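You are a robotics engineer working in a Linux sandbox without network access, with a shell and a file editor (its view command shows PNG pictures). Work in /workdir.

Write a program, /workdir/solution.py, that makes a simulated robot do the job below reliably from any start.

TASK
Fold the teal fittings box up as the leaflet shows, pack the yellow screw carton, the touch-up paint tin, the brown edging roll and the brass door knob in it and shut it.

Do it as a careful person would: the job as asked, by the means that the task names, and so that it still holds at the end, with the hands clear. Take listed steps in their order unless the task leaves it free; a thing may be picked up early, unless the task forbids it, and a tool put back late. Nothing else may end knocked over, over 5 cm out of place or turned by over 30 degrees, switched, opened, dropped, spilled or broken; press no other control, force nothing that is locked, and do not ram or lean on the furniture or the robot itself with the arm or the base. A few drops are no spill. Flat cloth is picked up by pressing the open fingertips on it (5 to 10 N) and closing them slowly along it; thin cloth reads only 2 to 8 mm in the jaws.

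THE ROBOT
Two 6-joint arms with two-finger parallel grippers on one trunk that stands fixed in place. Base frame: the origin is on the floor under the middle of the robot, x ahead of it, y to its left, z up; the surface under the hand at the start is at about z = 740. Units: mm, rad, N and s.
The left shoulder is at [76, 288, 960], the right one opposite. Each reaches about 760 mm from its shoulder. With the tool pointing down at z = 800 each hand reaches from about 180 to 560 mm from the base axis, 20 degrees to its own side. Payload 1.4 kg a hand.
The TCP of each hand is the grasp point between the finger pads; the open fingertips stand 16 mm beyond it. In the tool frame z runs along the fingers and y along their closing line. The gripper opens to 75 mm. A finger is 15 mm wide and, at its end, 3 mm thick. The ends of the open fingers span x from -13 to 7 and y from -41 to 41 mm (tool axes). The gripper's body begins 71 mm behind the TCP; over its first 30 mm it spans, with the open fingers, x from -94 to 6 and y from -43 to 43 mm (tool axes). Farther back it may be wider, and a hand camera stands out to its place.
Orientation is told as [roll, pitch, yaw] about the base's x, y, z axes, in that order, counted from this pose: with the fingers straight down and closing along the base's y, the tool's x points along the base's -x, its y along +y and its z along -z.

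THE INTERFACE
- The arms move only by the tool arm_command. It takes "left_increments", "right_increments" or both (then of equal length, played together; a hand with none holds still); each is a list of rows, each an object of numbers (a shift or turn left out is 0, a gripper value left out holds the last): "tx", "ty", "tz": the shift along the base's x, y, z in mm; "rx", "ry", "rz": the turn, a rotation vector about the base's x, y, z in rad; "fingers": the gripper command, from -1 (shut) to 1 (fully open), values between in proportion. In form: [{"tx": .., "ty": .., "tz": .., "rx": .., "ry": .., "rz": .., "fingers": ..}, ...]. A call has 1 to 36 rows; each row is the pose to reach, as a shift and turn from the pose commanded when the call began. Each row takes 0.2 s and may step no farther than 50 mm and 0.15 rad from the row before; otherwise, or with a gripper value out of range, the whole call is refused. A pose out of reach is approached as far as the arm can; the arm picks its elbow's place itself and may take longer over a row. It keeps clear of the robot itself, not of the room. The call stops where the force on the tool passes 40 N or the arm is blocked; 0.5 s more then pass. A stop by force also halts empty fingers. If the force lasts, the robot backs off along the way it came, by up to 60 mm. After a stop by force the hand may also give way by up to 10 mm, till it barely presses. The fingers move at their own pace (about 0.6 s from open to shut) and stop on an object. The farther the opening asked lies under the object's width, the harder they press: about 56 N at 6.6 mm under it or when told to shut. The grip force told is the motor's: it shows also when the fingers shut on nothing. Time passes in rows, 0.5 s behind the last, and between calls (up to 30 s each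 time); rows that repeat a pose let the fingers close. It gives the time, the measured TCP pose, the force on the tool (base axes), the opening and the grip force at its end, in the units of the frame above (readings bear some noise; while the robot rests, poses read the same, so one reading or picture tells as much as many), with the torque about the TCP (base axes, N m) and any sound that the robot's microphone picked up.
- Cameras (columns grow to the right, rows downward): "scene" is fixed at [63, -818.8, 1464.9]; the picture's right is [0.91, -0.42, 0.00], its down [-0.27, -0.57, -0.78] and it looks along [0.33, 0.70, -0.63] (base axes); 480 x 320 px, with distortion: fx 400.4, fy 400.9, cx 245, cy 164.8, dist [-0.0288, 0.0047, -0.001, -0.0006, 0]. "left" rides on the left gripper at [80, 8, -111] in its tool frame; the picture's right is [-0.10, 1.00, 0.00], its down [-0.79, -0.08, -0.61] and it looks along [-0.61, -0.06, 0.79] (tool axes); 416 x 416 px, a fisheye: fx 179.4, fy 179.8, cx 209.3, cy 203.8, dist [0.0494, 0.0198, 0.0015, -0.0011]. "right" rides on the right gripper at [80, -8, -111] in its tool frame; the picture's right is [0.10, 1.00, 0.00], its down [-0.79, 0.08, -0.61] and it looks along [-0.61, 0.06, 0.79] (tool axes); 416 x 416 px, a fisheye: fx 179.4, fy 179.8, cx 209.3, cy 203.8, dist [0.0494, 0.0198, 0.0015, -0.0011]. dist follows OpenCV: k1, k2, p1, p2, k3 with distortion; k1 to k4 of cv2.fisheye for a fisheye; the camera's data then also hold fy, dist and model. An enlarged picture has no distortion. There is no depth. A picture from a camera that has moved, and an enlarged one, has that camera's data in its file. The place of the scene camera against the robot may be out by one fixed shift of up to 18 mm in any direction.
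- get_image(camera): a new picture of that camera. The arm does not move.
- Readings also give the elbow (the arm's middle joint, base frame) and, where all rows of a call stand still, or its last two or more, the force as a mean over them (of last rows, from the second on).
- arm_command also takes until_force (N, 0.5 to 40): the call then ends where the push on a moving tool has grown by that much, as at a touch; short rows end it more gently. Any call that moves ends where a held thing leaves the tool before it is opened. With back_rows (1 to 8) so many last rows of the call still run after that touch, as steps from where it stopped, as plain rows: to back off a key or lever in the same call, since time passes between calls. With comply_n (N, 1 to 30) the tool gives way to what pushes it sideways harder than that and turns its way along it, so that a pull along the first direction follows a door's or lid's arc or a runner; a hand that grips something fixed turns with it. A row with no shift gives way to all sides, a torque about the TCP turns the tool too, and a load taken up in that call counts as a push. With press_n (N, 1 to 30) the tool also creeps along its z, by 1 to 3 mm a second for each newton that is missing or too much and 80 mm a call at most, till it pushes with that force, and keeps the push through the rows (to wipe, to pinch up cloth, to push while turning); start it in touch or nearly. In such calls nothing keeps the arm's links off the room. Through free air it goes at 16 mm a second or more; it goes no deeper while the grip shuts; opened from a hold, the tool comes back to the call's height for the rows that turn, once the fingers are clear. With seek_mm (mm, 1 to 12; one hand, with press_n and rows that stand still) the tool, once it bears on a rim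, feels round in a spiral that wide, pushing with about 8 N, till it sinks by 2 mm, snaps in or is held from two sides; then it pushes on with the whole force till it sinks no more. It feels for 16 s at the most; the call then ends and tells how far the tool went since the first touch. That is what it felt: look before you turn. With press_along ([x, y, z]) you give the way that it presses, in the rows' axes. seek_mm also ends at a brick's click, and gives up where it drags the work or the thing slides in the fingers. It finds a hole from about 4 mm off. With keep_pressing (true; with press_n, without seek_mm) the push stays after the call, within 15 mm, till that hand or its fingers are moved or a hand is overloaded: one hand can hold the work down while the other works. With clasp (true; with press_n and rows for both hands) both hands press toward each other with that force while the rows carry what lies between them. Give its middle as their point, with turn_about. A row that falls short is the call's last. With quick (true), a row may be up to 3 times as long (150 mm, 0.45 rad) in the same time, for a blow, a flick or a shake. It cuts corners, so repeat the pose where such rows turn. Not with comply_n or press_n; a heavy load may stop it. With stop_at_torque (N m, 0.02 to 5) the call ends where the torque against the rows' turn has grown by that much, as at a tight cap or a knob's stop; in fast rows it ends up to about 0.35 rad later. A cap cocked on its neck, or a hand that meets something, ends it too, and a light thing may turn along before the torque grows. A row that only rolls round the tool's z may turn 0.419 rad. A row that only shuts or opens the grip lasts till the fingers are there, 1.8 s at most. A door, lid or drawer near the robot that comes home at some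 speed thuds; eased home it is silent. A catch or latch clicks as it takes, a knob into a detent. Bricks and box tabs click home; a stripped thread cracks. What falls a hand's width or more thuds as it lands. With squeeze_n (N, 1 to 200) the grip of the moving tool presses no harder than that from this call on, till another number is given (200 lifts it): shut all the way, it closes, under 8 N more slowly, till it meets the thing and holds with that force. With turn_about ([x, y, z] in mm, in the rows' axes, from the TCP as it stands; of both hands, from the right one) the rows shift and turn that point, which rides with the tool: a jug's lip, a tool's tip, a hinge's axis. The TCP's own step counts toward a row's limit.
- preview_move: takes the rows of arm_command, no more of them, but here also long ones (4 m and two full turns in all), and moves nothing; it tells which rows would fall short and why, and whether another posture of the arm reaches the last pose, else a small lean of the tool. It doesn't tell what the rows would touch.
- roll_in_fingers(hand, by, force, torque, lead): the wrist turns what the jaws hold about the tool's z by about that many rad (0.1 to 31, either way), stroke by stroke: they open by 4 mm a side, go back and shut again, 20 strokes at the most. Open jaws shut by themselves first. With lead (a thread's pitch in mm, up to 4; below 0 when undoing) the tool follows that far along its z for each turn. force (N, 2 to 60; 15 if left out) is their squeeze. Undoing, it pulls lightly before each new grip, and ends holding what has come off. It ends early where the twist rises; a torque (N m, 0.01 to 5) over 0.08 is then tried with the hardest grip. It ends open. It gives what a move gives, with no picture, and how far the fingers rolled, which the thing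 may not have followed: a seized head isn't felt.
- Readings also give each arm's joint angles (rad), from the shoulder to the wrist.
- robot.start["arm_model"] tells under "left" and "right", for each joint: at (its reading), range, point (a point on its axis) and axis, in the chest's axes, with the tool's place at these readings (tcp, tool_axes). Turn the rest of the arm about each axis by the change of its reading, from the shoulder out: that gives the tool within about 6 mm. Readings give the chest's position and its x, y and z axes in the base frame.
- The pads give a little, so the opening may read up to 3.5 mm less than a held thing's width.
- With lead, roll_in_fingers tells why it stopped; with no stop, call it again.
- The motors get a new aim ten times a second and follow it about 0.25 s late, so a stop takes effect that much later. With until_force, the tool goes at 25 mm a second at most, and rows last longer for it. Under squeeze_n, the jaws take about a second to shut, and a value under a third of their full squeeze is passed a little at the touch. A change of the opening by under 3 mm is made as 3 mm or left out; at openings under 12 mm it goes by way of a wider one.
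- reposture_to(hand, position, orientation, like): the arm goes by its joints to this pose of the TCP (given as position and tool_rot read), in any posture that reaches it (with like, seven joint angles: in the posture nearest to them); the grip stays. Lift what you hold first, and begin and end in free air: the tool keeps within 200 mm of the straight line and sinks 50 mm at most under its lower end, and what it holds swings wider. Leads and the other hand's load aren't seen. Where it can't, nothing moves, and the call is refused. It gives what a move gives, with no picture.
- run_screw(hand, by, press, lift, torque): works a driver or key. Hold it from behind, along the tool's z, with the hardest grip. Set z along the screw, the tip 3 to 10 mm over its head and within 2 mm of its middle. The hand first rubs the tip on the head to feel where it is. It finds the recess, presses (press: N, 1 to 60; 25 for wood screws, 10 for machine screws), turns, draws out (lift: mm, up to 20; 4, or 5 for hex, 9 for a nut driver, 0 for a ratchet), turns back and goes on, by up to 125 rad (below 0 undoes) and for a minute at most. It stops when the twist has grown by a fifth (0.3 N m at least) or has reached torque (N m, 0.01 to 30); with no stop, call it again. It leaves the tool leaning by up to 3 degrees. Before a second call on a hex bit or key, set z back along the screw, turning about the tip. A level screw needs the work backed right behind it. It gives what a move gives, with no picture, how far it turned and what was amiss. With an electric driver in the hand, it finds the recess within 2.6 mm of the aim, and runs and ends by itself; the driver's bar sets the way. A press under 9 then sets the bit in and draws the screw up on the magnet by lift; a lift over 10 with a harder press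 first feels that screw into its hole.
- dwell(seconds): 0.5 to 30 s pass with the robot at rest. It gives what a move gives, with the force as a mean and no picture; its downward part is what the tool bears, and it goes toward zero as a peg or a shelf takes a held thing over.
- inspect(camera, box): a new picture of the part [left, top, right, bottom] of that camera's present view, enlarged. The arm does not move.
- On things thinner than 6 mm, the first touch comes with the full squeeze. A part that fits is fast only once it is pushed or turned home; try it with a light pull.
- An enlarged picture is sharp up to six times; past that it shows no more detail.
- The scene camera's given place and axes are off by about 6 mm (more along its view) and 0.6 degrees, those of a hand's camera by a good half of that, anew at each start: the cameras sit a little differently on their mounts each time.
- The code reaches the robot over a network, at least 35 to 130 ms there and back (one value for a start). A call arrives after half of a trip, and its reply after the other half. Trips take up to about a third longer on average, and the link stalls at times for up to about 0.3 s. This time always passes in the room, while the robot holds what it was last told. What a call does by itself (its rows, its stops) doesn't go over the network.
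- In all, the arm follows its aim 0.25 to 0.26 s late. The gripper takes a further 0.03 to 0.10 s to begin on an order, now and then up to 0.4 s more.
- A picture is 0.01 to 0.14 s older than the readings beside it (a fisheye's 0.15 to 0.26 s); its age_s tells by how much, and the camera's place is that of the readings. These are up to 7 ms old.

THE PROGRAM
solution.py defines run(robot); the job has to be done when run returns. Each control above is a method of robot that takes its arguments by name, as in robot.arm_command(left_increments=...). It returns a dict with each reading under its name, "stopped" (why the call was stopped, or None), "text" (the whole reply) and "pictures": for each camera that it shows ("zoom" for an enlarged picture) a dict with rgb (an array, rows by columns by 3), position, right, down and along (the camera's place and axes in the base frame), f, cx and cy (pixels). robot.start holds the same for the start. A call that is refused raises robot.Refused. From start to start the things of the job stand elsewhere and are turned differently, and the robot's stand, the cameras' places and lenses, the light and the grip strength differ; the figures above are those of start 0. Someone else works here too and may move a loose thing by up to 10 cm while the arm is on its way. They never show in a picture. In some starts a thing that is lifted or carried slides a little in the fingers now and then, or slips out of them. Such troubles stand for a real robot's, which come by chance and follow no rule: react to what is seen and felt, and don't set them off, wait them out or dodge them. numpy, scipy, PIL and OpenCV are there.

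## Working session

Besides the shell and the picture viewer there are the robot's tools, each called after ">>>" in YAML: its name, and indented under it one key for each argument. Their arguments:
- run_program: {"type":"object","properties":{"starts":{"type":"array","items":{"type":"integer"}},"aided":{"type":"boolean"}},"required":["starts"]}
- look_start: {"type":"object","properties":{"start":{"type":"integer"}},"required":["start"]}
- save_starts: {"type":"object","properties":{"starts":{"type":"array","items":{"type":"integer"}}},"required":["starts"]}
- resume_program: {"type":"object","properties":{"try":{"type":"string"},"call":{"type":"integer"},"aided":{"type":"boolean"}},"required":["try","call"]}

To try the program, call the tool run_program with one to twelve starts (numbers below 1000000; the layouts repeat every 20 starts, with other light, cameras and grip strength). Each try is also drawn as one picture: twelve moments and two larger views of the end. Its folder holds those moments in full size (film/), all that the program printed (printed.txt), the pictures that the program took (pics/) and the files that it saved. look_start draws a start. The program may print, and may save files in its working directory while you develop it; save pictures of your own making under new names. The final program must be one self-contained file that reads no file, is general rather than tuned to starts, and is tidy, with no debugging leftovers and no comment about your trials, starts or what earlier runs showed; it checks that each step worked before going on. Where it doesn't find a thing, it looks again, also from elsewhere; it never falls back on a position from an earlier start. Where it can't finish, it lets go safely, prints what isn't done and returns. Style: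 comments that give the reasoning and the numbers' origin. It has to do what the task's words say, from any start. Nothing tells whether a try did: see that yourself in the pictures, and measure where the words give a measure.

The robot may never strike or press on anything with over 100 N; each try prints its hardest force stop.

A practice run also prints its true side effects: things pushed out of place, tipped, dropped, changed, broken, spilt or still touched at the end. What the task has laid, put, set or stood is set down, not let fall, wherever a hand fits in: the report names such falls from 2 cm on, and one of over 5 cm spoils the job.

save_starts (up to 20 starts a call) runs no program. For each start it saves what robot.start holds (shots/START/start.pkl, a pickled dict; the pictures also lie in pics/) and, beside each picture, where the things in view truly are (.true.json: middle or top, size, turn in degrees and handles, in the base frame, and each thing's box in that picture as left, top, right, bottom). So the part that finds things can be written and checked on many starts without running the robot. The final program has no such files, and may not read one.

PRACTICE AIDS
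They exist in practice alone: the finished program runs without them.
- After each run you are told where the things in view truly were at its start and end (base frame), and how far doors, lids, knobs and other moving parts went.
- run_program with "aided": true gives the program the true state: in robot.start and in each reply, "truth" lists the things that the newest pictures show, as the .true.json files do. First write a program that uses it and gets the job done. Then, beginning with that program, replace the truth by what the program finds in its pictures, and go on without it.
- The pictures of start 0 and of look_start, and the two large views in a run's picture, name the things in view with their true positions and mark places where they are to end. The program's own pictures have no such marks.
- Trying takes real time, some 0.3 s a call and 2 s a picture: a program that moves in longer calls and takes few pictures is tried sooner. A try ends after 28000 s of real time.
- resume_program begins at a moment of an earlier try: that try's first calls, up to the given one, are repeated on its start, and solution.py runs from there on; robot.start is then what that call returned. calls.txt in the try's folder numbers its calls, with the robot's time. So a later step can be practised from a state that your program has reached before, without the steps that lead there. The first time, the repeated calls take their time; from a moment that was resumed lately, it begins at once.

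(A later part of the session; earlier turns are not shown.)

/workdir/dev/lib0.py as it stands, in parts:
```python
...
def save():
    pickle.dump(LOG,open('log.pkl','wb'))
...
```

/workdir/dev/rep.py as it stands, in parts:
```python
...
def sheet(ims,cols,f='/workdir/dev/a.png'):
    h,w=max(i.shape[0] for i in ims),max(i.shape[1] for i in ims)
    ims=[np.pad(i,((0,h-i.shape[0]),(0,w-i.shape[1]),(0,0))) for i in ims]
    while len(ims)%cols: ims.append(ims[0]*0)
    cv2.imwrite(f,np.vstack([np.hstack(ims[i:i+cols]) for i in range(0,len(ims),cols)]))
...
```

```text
calls 582 real 2305 sim 1066.2 {'repos': '4,5', 'arm_c': '377,1591', 'get_i': '152,283', 'inspe': '38,39', 'dwell': '11,291'} truth fw89.4 wt89.9 iw89.2 bw90.2 lid92.0 flap88.3 ls89.5 lfe89.6 lbe89.7 lw87.8 rs89.5 rfe89.6 rbe86.7 rw87.8

start 139: the program ran to its end; ended at 494 s after 265 calls; force stops 0; side effects: spares right back ear is still touched; spares left side is still touched; picture: runs/072_start139/film.png
truly, at the start (base frame, mm): teal fittings box middle [397.0, -45.0, 741.0], turned -51.0 degrees; yellow screw carton middle [415.0, 225.0, 752.0], turned 19.0 degrees; teal fittings box inside top [398.0, -44.0, 743.0], turned -51.0 degrees; touch-up paint tin middle [276.0, 239.0, 755.0], turned -43.0 degrees; brown edging roll middle [283.0, -301.0, 751.0], turned 170.0 degrees; brass door knob middle [456.0, -223.0, 753.0], turned -27.0 degrees; teal fittings box right front ear middle [394.0, -203.0, 741.0], turned to -0.0 degrees (shut 90.0, open 0.0); teal fittings box front wall middle [319.0, -109.0, 741.0], turned to -0.0 degrees (shut 90.0, open 0.0); teal fittings box wall top middle [298.0, -126.0, 741.0], turned to -0.0 degrees (shut 90.0,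 open 0.0); teal fittings box inner wall middle [277.0, -143.0, 741.0], turned to 0.0 degrees (shut 90.0, open 0.0); teal fittings box right side middle [474.0, -138.0, 741.0], turned to 0.0 degrees (shut 90.0, open 0.0); teal fittings box left side middle [320.0, 48.0, 741.0], turned to 0.0 degrees (shut 90.0, open 0.0); teal fittings box left front ear middle [241.0, -17.0, 741.0], turned to -0.0 degrees (shut 90.0, open 0.0); teal fittings box left back ear middle [398.0, 112.0, 741.0], turned to 0.0 degrees (shut 90.0, open 0.0); teal fittings box right back ear middle [551.0, -74.0, 741.0], turned to 0.0 degrees (shut 90.0, open 0.0); teal fittings box back wall middle [475.0, 19.0, 741.0], turned to -0.0 degrees (shut 90.0, open 0.0)
truly, at the end (base frame, mm): teal fittings box middle [367.0, 24.0, 742.0], turned -90.0 degrees; yellow screw carton middle [401.0, 410.0, 752.0], turned 18.0 degrees; teal fittings box inside top [369.0, 24.0, 743.0], turned -90.0 degrees; touch-up paint tin middle [322.0, 510.0, 755.0], turned -27.0 degrees; brown edging roll middle [354.0, -393.0, 751.0], turned 111.0 degrees; brass door knob middle [474.0, -385.0, 753.0], turned -41.0 degrees; teal fittings box left side middle [368.0, 122.0, 766.0], turned to 87.0 degrees (shut 90.0, open 0.0); teal fittings box right back ear middle [434.0, -49.0, 768.0], turned to 101.7 degrees (shut 90.0, open 0.0); teal fittings box right side middle [366.0, -75.0, 766.0], turned to 85.2 degrees (shut 90.0, open 0.0); teal fittings box left front ear middle [292.0, 93.0, 768.0], turned to 86.1 degrees (shut 90.0, open 0.0); teal fittings box back wall middle [468.0, 23.0, 742.0], turned to -0.0 degrees (shut 90.0, open 0.0); teal fittings box left back ear middle [442.0, 94.0, 767.0],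 turned to 86.5 degrees (shut 90.0, open 0.0); teal fittings box right front ear middle [291.0, -45.0, 768.0], turned to 86.1 degrees (shut 90.0, open 0.0); teal fittings box front wall middle [266.0, 25.0, 742.0], turned to 0.3 degrees (shut 90.0, open 0.0); teal fittings box right lid wing middle [566.0, -88.0, 742.0], turned to 1.0 degrees (shut 90.0, open 0.0); teal fittings box lid middle [563.0, 23.0, 742.0], turned to -0.0 degrees (shut 90.0, open 0.0)
truly, parts that move: teal fittings box right front ear turns from 90 (shut) to 0 (open) degrees: -0 at the start, -12.9 to 144.7 on the way, 86.1 at the end; teal fittings box front wall turns from 90 (shut) to 0 (open) degrees: -0 at the start, -0 to 0.6 on the way, 0.3 at the end; teal fittings box wall top turns from 90 (shut) to 0 (open) degrees: -0 at the start, -0 to -0 on the way, -0 at the end; teal fittings box inner wall turns from 90 (shut) to 0 (open) degrees: 0 at the start, 0 to 0 on the way, -0 at the end; teal fittings box right side turns from 90 (shut) to 0 (open) degrees: 0 at the start, 0 to 142.3 on the way, 85.2 at the end; teal fittings box left side turns from 90 (shut) to 0 (open) degrees: 0 at the start, 0 to 143.4 on the way, 87 at the end; teal fittings box left front ear turns from 90 (shut) to 0 (open) degrees: -0 at the start, -16.1 to 145 on the way, 86.1 at the end; teal fittings box left back ear turns from 90 (shut) to 0 (open) degrees: 0 at the start, -16.5 to 145.5 on the way, 86.5 at the end
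folding the right back ear in: a pose was out of reach
folding the right back ear in: a pose was out of reach
folding the right back ear in: a pose was out of reach
folding the right back ear in: a pose was out of reach
folding the right back ear in: a pose was out of reach
Not done: folding the right back ear in, locking the front wall, folding the left wing in, folding the right wing in, folding the flap in, raising the back wall, packing the screw carton, packing the paint tin, packing the edging roll, packing the door knob, shutting the lid
letting go: a pose was out of reach
letting go: a pose was out of reach
letting go: a pose was out of reach
calls 265 real 1030 sim 494.2 {'repos': '2,2', 'arm_c': '173,695', 'get_i': '71,167', 'inspe': '14,19', 'dwell': '5,104'} truth fw0.3 wt-0.0 iw-0.0 bw-0.0 lid-0.0 flap0.0 ls87.0 lfe86.1 lbe86.5 lw1.1 rs85.2 rfe86.1 rbe101.7 rw1.0
```

```bash
cd /workdir
awk '$1>=214' runs/072_start134/full.txt | cut -c1-330 | head -34; echo; awk '$1>=248' runs/072_start139/full.txt | cut -c1-330 | head -28
```

```text
214 crease<fold<raise_panel r 0,-97,28 lag 2,1,8 F -7,1,2 w2.0 rs86.0
215 let_go<crease<fold r -32,-99,79 lag -0,1,2 F 8,0,-2 w75.1 rs84.1
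218 see look<raise_panel<stepped OK 444,5 at 472,53,36 by 0,1,1 err -2,-8,-1 rs 86/84.1
218 -- folding the left front ear in 373.8
219 travel<travel<hover r -19,-99,60 lag -1,1,-3 F -0,0,1 w40.0 
220 see glance<hover<take_hold OK 130,3 at 470,55,36 by -1,2,-0 err -4,-6,-1
221 take_hold<hold_side<fold_ear r -0,-98,27 lag -1,1,-1 F -8,0,2 w40.0 
222 grip_card<take_hold<hold_side r -0,-98,27 lag -0,0,-1 F -5,-1,1 w2.0 
223 travel<travel<hover l -111,103,65 lag -1,1,-3 F 1,2,1 w43.8 
224 see glance<hover<fold_ear OK 119,0 at 470,56,36 by -0,1,-0 err -3,-7,-1
225 fold_ear<stepped l -111,99,27 lag -1,0,-1 F 0,3,1 w43.8 
226 grip_card<crease<fold_ear l -111,98,27 lag -1,-1,-2 F -1,2,1 w2.0 lfe-0.1
227 crease<fold_ear<stepped l -42,77,28 lag -58,-7,-1 F -2,6,1 w2.0 lfe47.8
227 !! crease<fold_ear<stepped ['left hand out of reach, approached as far as the arm can: row 10 (row ']
227 ['left hand out of reach, approached as far as the arm can: row 10 (row 10: the arm would meet the other arm; short by 2.0 mm and 0.07 rad)']
227 TROUBLE folding the left front ear in a pose was out of reach
228 release_all<recover l -100,72,66 lag -0,-1,-39 F -1,0,-1 w22.0 lfe38.0
228 !! release_all<recover ['left hand out of reach, approached as far as the arm can: row 2 (row 2']
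228 ['left hand out of reach, approached as far as the arm can: row 2 (row 2: the arm would meet the other arm; short by 5.0 mm and 0.0 rad)']
229 release_all<recover l -100,74,66 lag -0,-2,-39 F -1,0,-1 w22.0 lfe38.0
229 !! release_all<recover ['left hand out of reach, approached as far as the arm can: row 1 (row 1']
229 ['left hand out of reach, approached as far as the arm can: row 1 (row 1: the arm would meet the other arm; short by 8.0 mm and 0.017 rad)']
230 release_all<recover l -100,71,66 lag 0,0,-39 F -1,2,-1 w22.0 lfe38.0
230 !! release_all<recover ['left hand out of reach, approached as far as the arm can: row 1 (row 1']
230 ['left hand out of reach, approached as far as the arm can: row 1 (row 1: the arm would meet the other arm; short by 9.0 mm and 0.017 rad)']
231 release_all<recover l -99,74,66 lag -0,-2,-39 F -1,1,-0 w22.0 lfe38.0
231 !! release_all<recover ['left hand out of reach, approached as far as the arm can: row 1 (row 1']
231 ['left hand out of reach, approached as far as the arm can: row 1 (row 1: the arm would meet the other arm; short by 8.0 mm and 0.017 rad)']
232 release_all l -99,74,66 lag -0,-2,-39 F -0,2,-0 w22.0 lfe38.0
232 !! release_all ['left hand out of reach, approached as far as the arm can: row 1 (row 1']
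232 ['left hand out of reach, approached as far as the arm can: row 1 (row 1: the arm would meet the other arm; short by 8.0 mm and 0.017 rad)']
233 release_all l -99,74,66 lag -0,-2,-39 F -1,1,-1 w22.0 lfe38.0
233 !! release_all ['left hand out of reach, approached as far as the arm can: row 1 (row 1']
233 ['left hand out of reach, approached as far as the arm can: row 1 (row 1: the arm would meet the other arm; short by 9.0 mm and 0.017 rad)']

249 crease<fold_ear<stepped r -75,-61,30 lag -0,0,-0 F 1,1,-4 w2.0 rfe87.6
250 let_go<crease<fold_ear r -74,-86,84 lag -2,-1,2 F 0,2,-2 w75.0 rfe86.1
253 see look<fold_ear<stepped OK 422,21 at 372,14,-3 by 0,-2,-0 err 5,-10,-3 rfe 85/86.1
253 -- folding the right back ear in 475.4
254 travel<travel<hover r 111,-103,65 lag 1,2,1 F -1,-0,1 w44.0 
255 see glance<hover<fold_ear OK 82,0 at 373,16,-3 by 1,2,-0 err 6,-8,-3
256 fold_ear<stepped r 111,-100,27 lag -1,0,1 F -3,-2,2 w44.0 
257 grip_card<crease<fold_ear r 111,-99,27 lag -1,-0,0 F -1,-1,1 w2.0 rbe-0.3
258 crease<fold_ear<stepped r 41,-77,29 lag 24,17,3 F 6,5,-1 w2.0 rbe101.5
258 !! crease<fold_ear<stepped ['right hand out of reach, approached as far as the arm can: row 19 (row']
258 ['right hand out of reach, approached as far as the arm can: row 19 (row 19: the arm would meet the other arm; short by 2.0 mm and 0.052 rad)']
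258 TROUBLE folding the right back ear in a pose was out of reach
259 release_all<recover l -14,97,64 lag 13,-2,-39 F -1,1,0 w2.2 rbe101.6
259 !! release_all<recover ['left hand out of reach, approached as far as the arm can: row 1 (row 1']
259 ['left hand out of reach, approached as far as the arm can: row 1 (row 1: the arm would meet the other arm; short by 6.0 mm and 0.017 rad)']
260 release_all<recover l -0,95,66 lag -1,0,-42 F -1,0,1 w2.2 rbe101.7
260 !! release_all<recover ['left hand out of reach, approached as far as the arm can: row 1 (row 1']
260 ['left hand out of reach, approached as far as the arm can: row 1 (row 1: the arm would meet the other arm; short by 6.0 mm and 0.017 rad)']
261 release_all<recover l -12,97,64 lag 12,-2,-39 F -1,1,-0 w2.2 rbe101.7
261 !! release_all<recover ['left hand out of reach, approached as far as the arm can: row 1 (row 1']
261 ['left hand out of reach, approached as far as the arm can: row 1 (row 1: the arm would meet the other arm; short by 9.0 mm and 0.017 rad)']
262 release_all<recover l -11,97,64 lag 11,-2,-39 F -2,1,1 w2.2 rbe101.7
262 !! release_all<recover ['left hand out of reach, approached as far as the arm can: row 1 (row 1']
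262 ['left hand out of reach, approached as far as the arm can: row 1 (row 1: the arm would meet the other arm; short by 6.0 mm and 0.017 rad)']
263 release_all l -11,97,64 lag 11,-2,-39 F -1,1,1 w2.2 rbe101.7
263 !! release_all ['left hand out of reach, approached as far as the arm can: row 1 (row 1']
263 ['left hand out of reach, approached as far as the arm can: row 1 (row 1: the arm would meet the other arm; short by 5.0 mm and 0.017 rad)']
264 release_all l -11,97,64 lag 11,-2,-39 F -3,0,1 w2.2 rbe101.7
```

```bash
cd /workdir; grep -n "^HAND\b\|^HAND =" src/p5_room.py; sed -n '/^# -.*the room/,$p' src/p5_room.py | head -130; cat dev/pr.py | head -30
```

```text
108:HAND = np.array([(x, y * k, z, radius, share * k) for x, y, z, radius, share in (
import sys,glob,re
exec(open('/workdir/dev/tv.py').read().split("if __name__")[0])
for run in sys.argv[1:]:
    d=glob.glob(f'/workdir/runs/{run}_*')[0]; T,P=load(run); JL=pickle.load(open(d+'/jl.pkl','rb')); txt=open(d+'/full.txt').read().split('\n')
    pr=[r for r in JL if r[1].startswith('prise')]
    for i,r in enumerate(pr):
        if abs(r[8][2]+19)<.1 and abs(pr[i-1][8][2]+13)<.1:
            rec=[t for t in T if t['n']<r[0]][-1]; st=rec['after']; a=Arm(r[2]); a.errors=st[ERRORS[r[2]]]; a.sense=r[7]
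            l=[[x for x in txt if x.startswith(f'{r[0]+k} prise')][0] for k in(-1,0,1)]
            name=re.search(r' ([a-z]+)[-\d.]+$',l[1].strip())
            if not name: continue
            part={'ls':'left side','rs':'right side','lw':'left wing','rw':'right wing','flap':'flap'}[name[1]]
            a0=float(re.search(r'[-\d.]+$',l[1].strip())[0])
            if a0>3: continue
            H=np.linalg.inv(table_pose(*st[:3])@PANELS[part].hinge)
            out=[]
            for q,w in((r[4],float(re.search(r' w([\d.]+)',l[1])[1])),):
                M=H@chain(r[2],a.true_joints(q))[0]; flip=np.sign(-M[0,0]); y=M[:3,1]*np.sign(M[1,1])
                print(run,r[0],SIDE_NAME[r[2]][0],name[1],'flip%d'%flip,'tilt%.0f'%np.degrees(np.arcsin(M[0,2]*flip)),'roll%.1f'%np.degrees(np.arcsin(y[2])),'yaw%.1f'%np.degrees(np.arcsin(y[0])),
                  'z%.1f'%(M[2,3]+1.5),'out%.1f'%(M[1,3]+w/2-PANELS[part].length),'w',w,'->',l[2].split(' w')[1], 'q',q[3:].round(1))
```

```bash
cd /workdir; python3 - <<'E'
from PIL import Image
import glob
ims=[Image.open(sorted(glob.glob(f'runs/072_start{s}/film/*.png'))[-1]).convert('RGB') for s in (134,139)]
print([i.size for i in ims])
W=Image.new('RGB',(sum(i.width for i in ims),ims[0].height)); x=0
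for i in ims: W.paste(i,(x,0)); x+=i.width
W.save('pics/sheet.png')
E
```

```text
[(640, 400), (640, 400)]
```

View /workdir/pics/sheet.png

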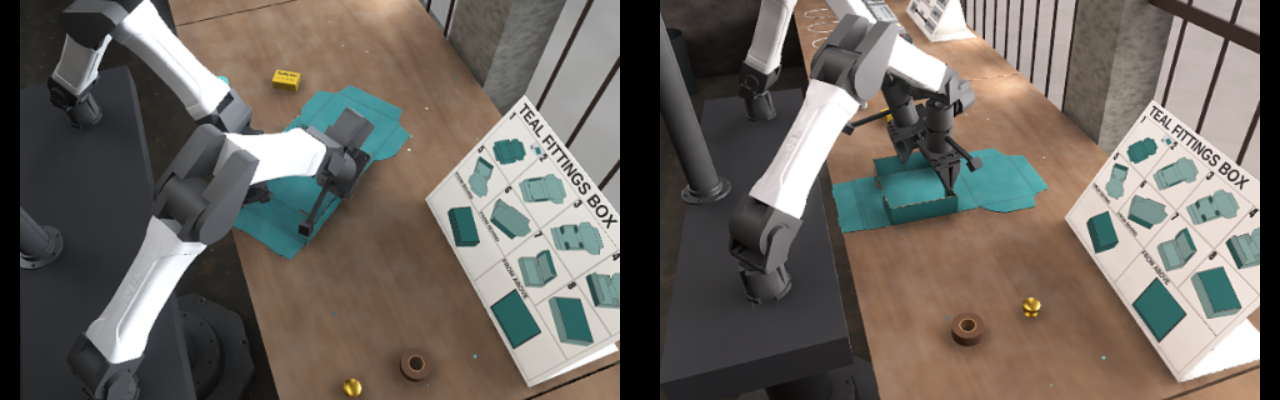

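```bash
cd /workdir && wc -l src/*.py && cat src/p1_base.py src/p2_arm.py
```

```text
   113 src/p1_base.py
   221 src/p2_arm.py
   139 src/p3_box.py
   320 src/p4_eyes.py
   206 src/p5_room.py
   226 src/p6_worker.py
   298 src/p7_moves.py
   626 src/p8_job.py
  2149 total
"""Fold a mailer box from its flat blank, pack four things in it and shut it.

The arms are soft and read their pose a few degrees wrong, so one Kalman filter
tracks the box, each of its creases and the errors of the arms and cameras from
the card's edges in the pictures.  Every move is written in the box's own frame;
a clearance test picks the hand and the lean for it, or has the box moved first.
Every step is looked at afterwards and done again if it did not take.

Units: mm, N, s and degrees (joints: rad).  Poses are 4 x 4 matrices; a hand's
pose is that of the point between its fingertips.
"""
import itertools
import re
from collections import namedtuple
from functools import partial

import cv2
import numpy as np
from scipy.ndimage import distance_transform_edt, gaussian_filter1d, map_coordinates
from scipy.spatial.transform import Rotation

TABLE = 740.0
LEFT, RIGHT = 1, -1
SIDE_NAME = {LEFT: 'left', RIGHT: 'right'}


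class Trouble(Exception):
    """A step went wrong; back off, look again and have another go, but not by the barred (side, pose)."""

    def __init__(self, what, barred=()):
        super().__init__(what)
        self.barred = barred


class GiveUp(Exception):
    """A step keeps going wrong."""


# ---------------------------------------------------------------- geometry

def rot(axis, degrees):
    """Turn about x, y or z (axis 0, 1, 2); an array of angles gives a stack."""
    angle = np.radians(degrees)
    pose = np.zeros(np.shape(angle) + (4, 4)) + np.eye(4)
    i, j = (axis + 1) % 3, (axis + 2) % 3
    pose[..., i, i] = pose[..., j, j] = np.cos(angle)
    pose[..., j, i] = np.sin(angle)
    pose[..., i, j] = -np.sin(angle)
    return pose


def shift(x, y, z):
    offset = np.stack(np.broadcast_arrays(x, y, z), -1)
    pose = np.zeros(offset.shape[:-1] + (4, 4)) + np.eye(4)
    pose[..., :3, 3] = offset
    return pose


def make_pose(rotation, position):
    pose = shift(*position)
    pose[:3, :3] = rotation
    return pose


def apply(pose, points):
    """Points (n, 3) through a pose, or through each of a stack of poses."""
    return np.asarray(points, float) @ np.swapaxes(pose[..., :3, :3], -1, -2) + (
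        pose[..., None, :3, 3] if np.ndim(points) > 1 else pose[..., :3, 3])


def norm(vectors):
    return np.linalg.norm(vectors, axis=-1)


def unit(vectors):
    return vectors / (norm(vectors)[..., None] + 1e-9)


def difference(start, end):
    """Shift and rotation vector, both in the base's axes, from one pose to another."""
    return end[:3, 3] - start[:3, 3], Rotation.from_matrix(end[:3, :3] @ start[:3, :3].T).as_rotvec()


def blend(start, end, part):
    slide, turn = difference(start, end)
    return make_pose(Rotation.from_rotvec(turn * part).as_matrix() @ start[:3, :3], start[:3, 3] + slide * part)


def sweep(start, end, step):
    """Values, or rows of values, from start to end, whose sum changes by no more than a step."""
    return np.linspace(start, end, int(abs(np.sum(end - start)) / step) + 2)


def sind(degrees):
    return np.sin(np.radians(degrees))


def cosd(degrees):
    return np.cos(np.radians(degrees))


DOWN = rot(1, 180)
TIP = shift(0, 0, 16)                       # the fingertips, from the TCP
TCP = np.linalg.inv(TIP)


def pointing(heading=0, tilt=0, roll=0):
    """Fingers down, their sloped edge facing the heading and the camera behind.

    The tips lean toward the heading by tilt and to its left by roll."""
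    return rot(2, heading) @ rot(0, roll) @ rot(1, -np.asarray(tilt)) @ DOWN


# ---------------------------------------------------------------- the arms

# The arm's model (robot.start["arm_model"]) as links and axes, from the foot out.
LINKS = [shift(60, 0, 960), shift(20, 0, 0), shift(0, 0, 264) @ rot(1, -90),
         shift(245, 0, 60) @ rot(1, 90), shift(0, 0, -74), np.eye(4)]
FLANGE = shift(-44, 0, -166.3) @ DOWN @ TIP
AXES = [2, 1, 1, 1, 0, 2]
FOOT = 300
# The joints' ranges; the elbow is also kept from going straight and from folding onto itself.
JOINT_LOW = np.array([-2.58, -1.53, 0.45, -4.67, -1.53, -2.05])
JOINT_HIGH = np.array([2.58, 2.05, 2.88, -1.61, 1.53, 2.05])
REACH = 512                                 # from the shoulder to the wrist, with the elbow near its limit
# Measured on the arm: how far each joint trails its command through friction (rad),
# how stiff it is (N m / rad), and the rough masses (kg) that sag the links.
FRICTION = np.array([3.8, 16, 9.5, 11.5, 9.5, 8]) / 1000
STIFFNESS = np.array([80, 80, 80, 20, 10, 10])
MASSES = np.array([1.24, 0.85, 0.46, 0.35, 0.7])
NO_PUSH = (0, 0, 0)
EMPTY_JAWS = 0.9                            # shut fingers read less than this; the pads give, so 3 mm of card reads about 2

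# A way-point: the pose, the opening (None keeps it, 0 grips) and the force to exert.
Way = namedtuple('Way', 'pose gap push', defaults=(None, NO_PUSH))


def chain(side, joints):
    """Fingertip pose, and a point on and the direction of each joint's axis."""
    pose, points, axes = shift(0, FOOT * side, 0), [], []
    for i, (link, axis) in enumerate(zip(LINKS, AXES)):
        pose = pose @ link @ rot(axis, np.degrees(joints[..., i]))
        points.append(pose[..., :3, 3])
        axes.append(pose[..., :3, axis])
    return pose @ FLANGE, np.stack(points, -2), np.stack(axes, -2)


def solve(side, pose, reach=np.inf):
    """Joint angles for fingertip poses, elbow up.  The wrist stops at the reach; without one the elbow passes its limit."""
    wrist = pose @ np.linalg.inv(FLANGE)
    x, y, z = np.moveaxis(wrist[..., :3, 3] - [60, FOOT * side, 960], -1, 0)
    swing = np.arctan2(y, x)
    local = rot(2, -np.degrees(swing)) @ wrist
    pitch = np.arctan2(local[..., 0, 2], local[..., 2, 2])
    roll = np.arcsin(np.clip(-local[..., 1, 2], -1, 1))
    spin = np.arctan2(local[..., 1, 0], local[..., 1, 1])
    x, z = np.hypot(x, y) - 20 + 74 * np.sin(pitch), z + 74 * np.cos(pitch)
    x, z = np.array([x, z]) * np.minimum(1, reach / np.hypot(x, z))
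    upper, fore, span = 264, np.hypot(245, 60), np.hypot(x, z)
    cosine = (upper ** 2 + span ** 2 - fore ** 2) / (2 * upper * span)
    shoulder = np.arctan2(x, z) - np.arccos(np.clip(cosine, -1, 1))
    elbow = np.arctan2(x - upper * np.sin(shoulder), z - upper * np.cos(shoulder)) - shoulder + np.arctan2(60, 245)
    too_far = np.maximum(span - upper - fore, 0)
    return np.stack([swing, shoulder, elbow - too_far / 100, pitch - shoulder - elbow, roll, spin], -1)


def sag_torques(side, joints):
    """What the arm's own weight puts on each joint (N m)."""
    tip, points, axes = chain(side, joints)
    centres = np.array([points[1:3].mean(0), points[2:4].mean(0), points[3:5].mean(0), points[4],
                        apply(tip, [-44, 0, -116])])
    return np.array([np.cross(centres[max(j - 1, 0):] - points[j], [0, 0, -9.81]) @ axes[j] @ MASSES[max(j - 1, 0):]
                     for j in range(6)]) / 1000


def rows_between(start, end, step, turn):
    slide, twist = difference(start, end)
    return max(norm(slide) / step, np.degrees(norm(twist)) / turn)


class Arm:
    """One arm.  Its joints truly stand at their reading plus an error that Eyes estimates."""

    def __init__(self, side):
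        self.side, self.name = side, SIDE_NAME[side]
        self.errors = np.zeros(21)          # see error_terms
        self.gap = 75.0
        self.push = np.zeros(3)
        self.sense = np.zeros(6)            # which way each joint last turned, -1 to 1
        self.bias = np.zeros(6)             # what settling has added to the commands
        self.in_step = False                # whether the commanded pose is known exactly
        self.joints = self.wanted = self.command = self.width = None

    def read(self, reply):
        rotation = Rotation.from_euler('xyz', reply[self.name + '_tool_rot']).as_matrix()
        self.joints = solve(self.side, make_pose(rotation, reply[self.name + '_position']) @ DOWN @ TIP)
        self.width = reply[self.name + '_gripper_width']

    def restart(self):
        """After a stop both arms go on from about where they stand."""
        self.wanted, self.command = self.joints, chain(self.side, self.joints)[0]
        self.push, self.bias, self.in_step = np.zeros(3), np.zeros(6), False

    def error_terms(self, joints):
        """Joint errors per unit of: 6 offsets, 6 backlashes, 3 flexes and 6 leftovers at this pose."""
        return np.hstack([np.eye(6), np.diag(self.sense), np.diag(sag_torques(self.side, joints))[:, 2:5], np.eye(6)])

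    def true_joints(self, joints):
        return joints + self.error_terms(joints) @ self.errors

    def tip(self):
        return chain(self.side, self.true_joints(self.joints))[0]

    def aim(self):
        return chain(self.side, self.true_joints(self.wanted))[0]

    def lag(self):
        return self.tip()[:3, 3] - self.aim()[:3, 3]

    def steer(self, pose, push):
        """The pose to command so that the fingertips come to this one, or as near as they can, and exert this force."""
        true = solve(self.side, pose, REACH)
        joints = np.clip(true - self.error_terms(true) @ self.errors, JOINT_LOW, JOINT_HIGH)
        self.sense = np.clip(self.sense + (joints - self.wanted) / 0.0015, -1, 1)
        self.wanted = joints
        tip, points, axes = chain(self.side, joints)
        torque = np.cross(axes, tip[:3, 3] - points) @ push / 1000
        command = joints + FRICTION * self.sense + self.bias + torque / STIFFNESS
        return chain(self.side, np.clip(command, JOINT_LOW, JOINT_HIGH))[0]


class Motion:
    """Turns way-points into the robot's rows."""

    def __init__(self, robot):
        self.robot = robot
        self.arms = {side: Arm(side) for side in (LEFT, RIGHT)}
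        self.clicks = 0
        self.note(robot.start)
        for arm in self.arms.values():
            arm.restart()
            arm.gap = arm.width

    def note(self, reply):
        for arm in self.arms.values():
            arm.read(reply)
        self.clicks += reply['text'].count('click')

    def call(self, name, **arguments):
        try:
            reply = getattr(self.robot, name)(**arguments)
        except self.robot.Refused as refusal:
            raise Trouble(f'{name} was refused: {refusal}') from None
        if 'left_position' in reply:
            self.note(reply)
        return reply

    def get_in_step(self, arm):
        """Rows count from the commanded pose, which only reposture_to sets outright."""
        tcp = chain(arm.side, arm.wanted)[0] @ TCP @ DOWN
        self.call('reposture_to', hand=arm.name, position=tcp[:3, 3].tolist(),
                  orientation=Rotation.from_matrix(tcp[:3, :3]).as_euler('xyz').tolist())
        arm.command, arm.in_step = chain(arm.side, arm.wanted)[0], True

    def move(self, plan, step=25, turn=6, hold=0, squeeze=None):
        """Run the way-points of one or both arms, in rows of at most step mm, turn degrees and 4 N."""
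        plan = {arm: [ways] if isinstance(ways, Way) else ways for arm, ways in plan.items()}
        last = {arm: arm.aim() for arm in plan}
        rows = []
        for i in range(max(map(len, plan.values()))):
            goals = {arm: ways[min(i, len(ways) - 1)] for arm, ways in plan.items()}
            count = max(max(1, rows_between(last[arm], way.pose, step, turn), norm(way.push - arm.push) / 4)
                        for arm, way in goals.items())
            for left in range(int(np.ceil(count - 1e-6)), 0, -1):
                row = {}
                for arm, way in goals.items():
                    last[arm] = blend(last[arm], way.pose, 1 / left)
                    arm.push = arm.push + (way.push - arm.push) / left
                    if way.gap is not None:
                        gap = arm.gap or arm.width
                        arm.gap = way.gap and gap + (way.gap - gap) / left
                    row[arm] = arm.steer(last[arm], arm.push), None if way.gap is None else arm.gap
                rows.append(row)
        self.send(rows + rows[-1:] * hold, squeeze)

    def send(self, rows, squeeze=None, resumes=2):
        gripping = [arm.name for arm in self.arms.values()
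                    if arm.gap == 0 and arm.width > EMPTY_JAWS and rows[-1].get(arm, (None, None))[1] is None]
        # Friction and force terms lengthen some rows; split those that near the robot's limits.
        queue, last = [], {arm: arm.command for arm in rows[0]}
        for row in rows:
            count = 1 + int(max(rows_between(last[arm] @ TCP, pose @ TCP, 49, 8.4) for arm, (pose, _) in row.items()))
            queue += [{arm: (blend(last[arm], pose, (k + 1) / count), gap) for arm, (pose, gap) in row.items()}
                      for k in range(count)]
            last = {arm: pose for arm, (pose, _) in row.items()}
        for first in range(0, len(queue), 36):
            arguments = {} if squeeze is None else {'squeeze_n': squeeze}
            for arm in last:
                increments = arguments[arm.name + '_increments'] = []
                for row in queue[first:first + 36]:
                    pose, gap = row[arm]
                    values = np.concatenate(difference(arm.command @ TCP, pose @ TCP)).tolist()
                    increments.append(dict(zip(('tx', 'ty', 'tz', 'rx', 'ry', 'rz'), values)))
                    if gap is not None:
                        increments[-1]['fingers'] = float(np.clip(gap / 37.5 - 1, -1, 1))
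                arm.command = pose
            reply = self.call('arm_command', **arguments)
            # A springy panel that brushes both fingers also counts as held, but it does no harm when that leaves them.
            parted = re.search(r'row (\d+) \((\w+) hand\): the held thing left', reply['stopped'] or '')
            if parted and parted[2] not in gripping and resumes:
                commands = {arm: (arm.command, None) for arm in self.arms.values()}
                for arm in self.arms.values():
                    arm.command, arm.in_step = chain(arm.side, arm.joints)[0], False
                rest = queue[min(first + int(parted[1]), len(queue)) - 1:]
                return self.send([{**commands, **row} for row in rest], squeeze, resumes - 1)
            if reply['stopped'] or 'out of reach' in reply['text']:
                barred = [(arm.side, arm.aim()) for arm in last if f'{arm.name} hand out of reach' in reply['text']]
                for arm in self.arms.values():
                    arm.restart()
                raise Trouble(reply['stopped'] or 'a pose was out of reach', barred)

    def settle(self, arm, within=2.2):
        """Creep up on the aim by what the readings say is missing."""
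        for _ in range(2):
            if norm(arm.lag()) < within:
                return
            missing = arm.wanted - arm.joints
            missing[abs(missing) < 0.001] = 0
            sense = np.where(missing, np.sign(missing), arm.sense)
            command = solve(arm.side, arm.command) + 0.8 * (missing + FRICTION * (sense - arm.sense))
            arm.sense, arm.bias = sense, np.clip(command - arm.wanted - FRICTION * sense, -0.02, 0.02)
            self.send([{arm: (chain(arm.side, command)[0], None)}])
```

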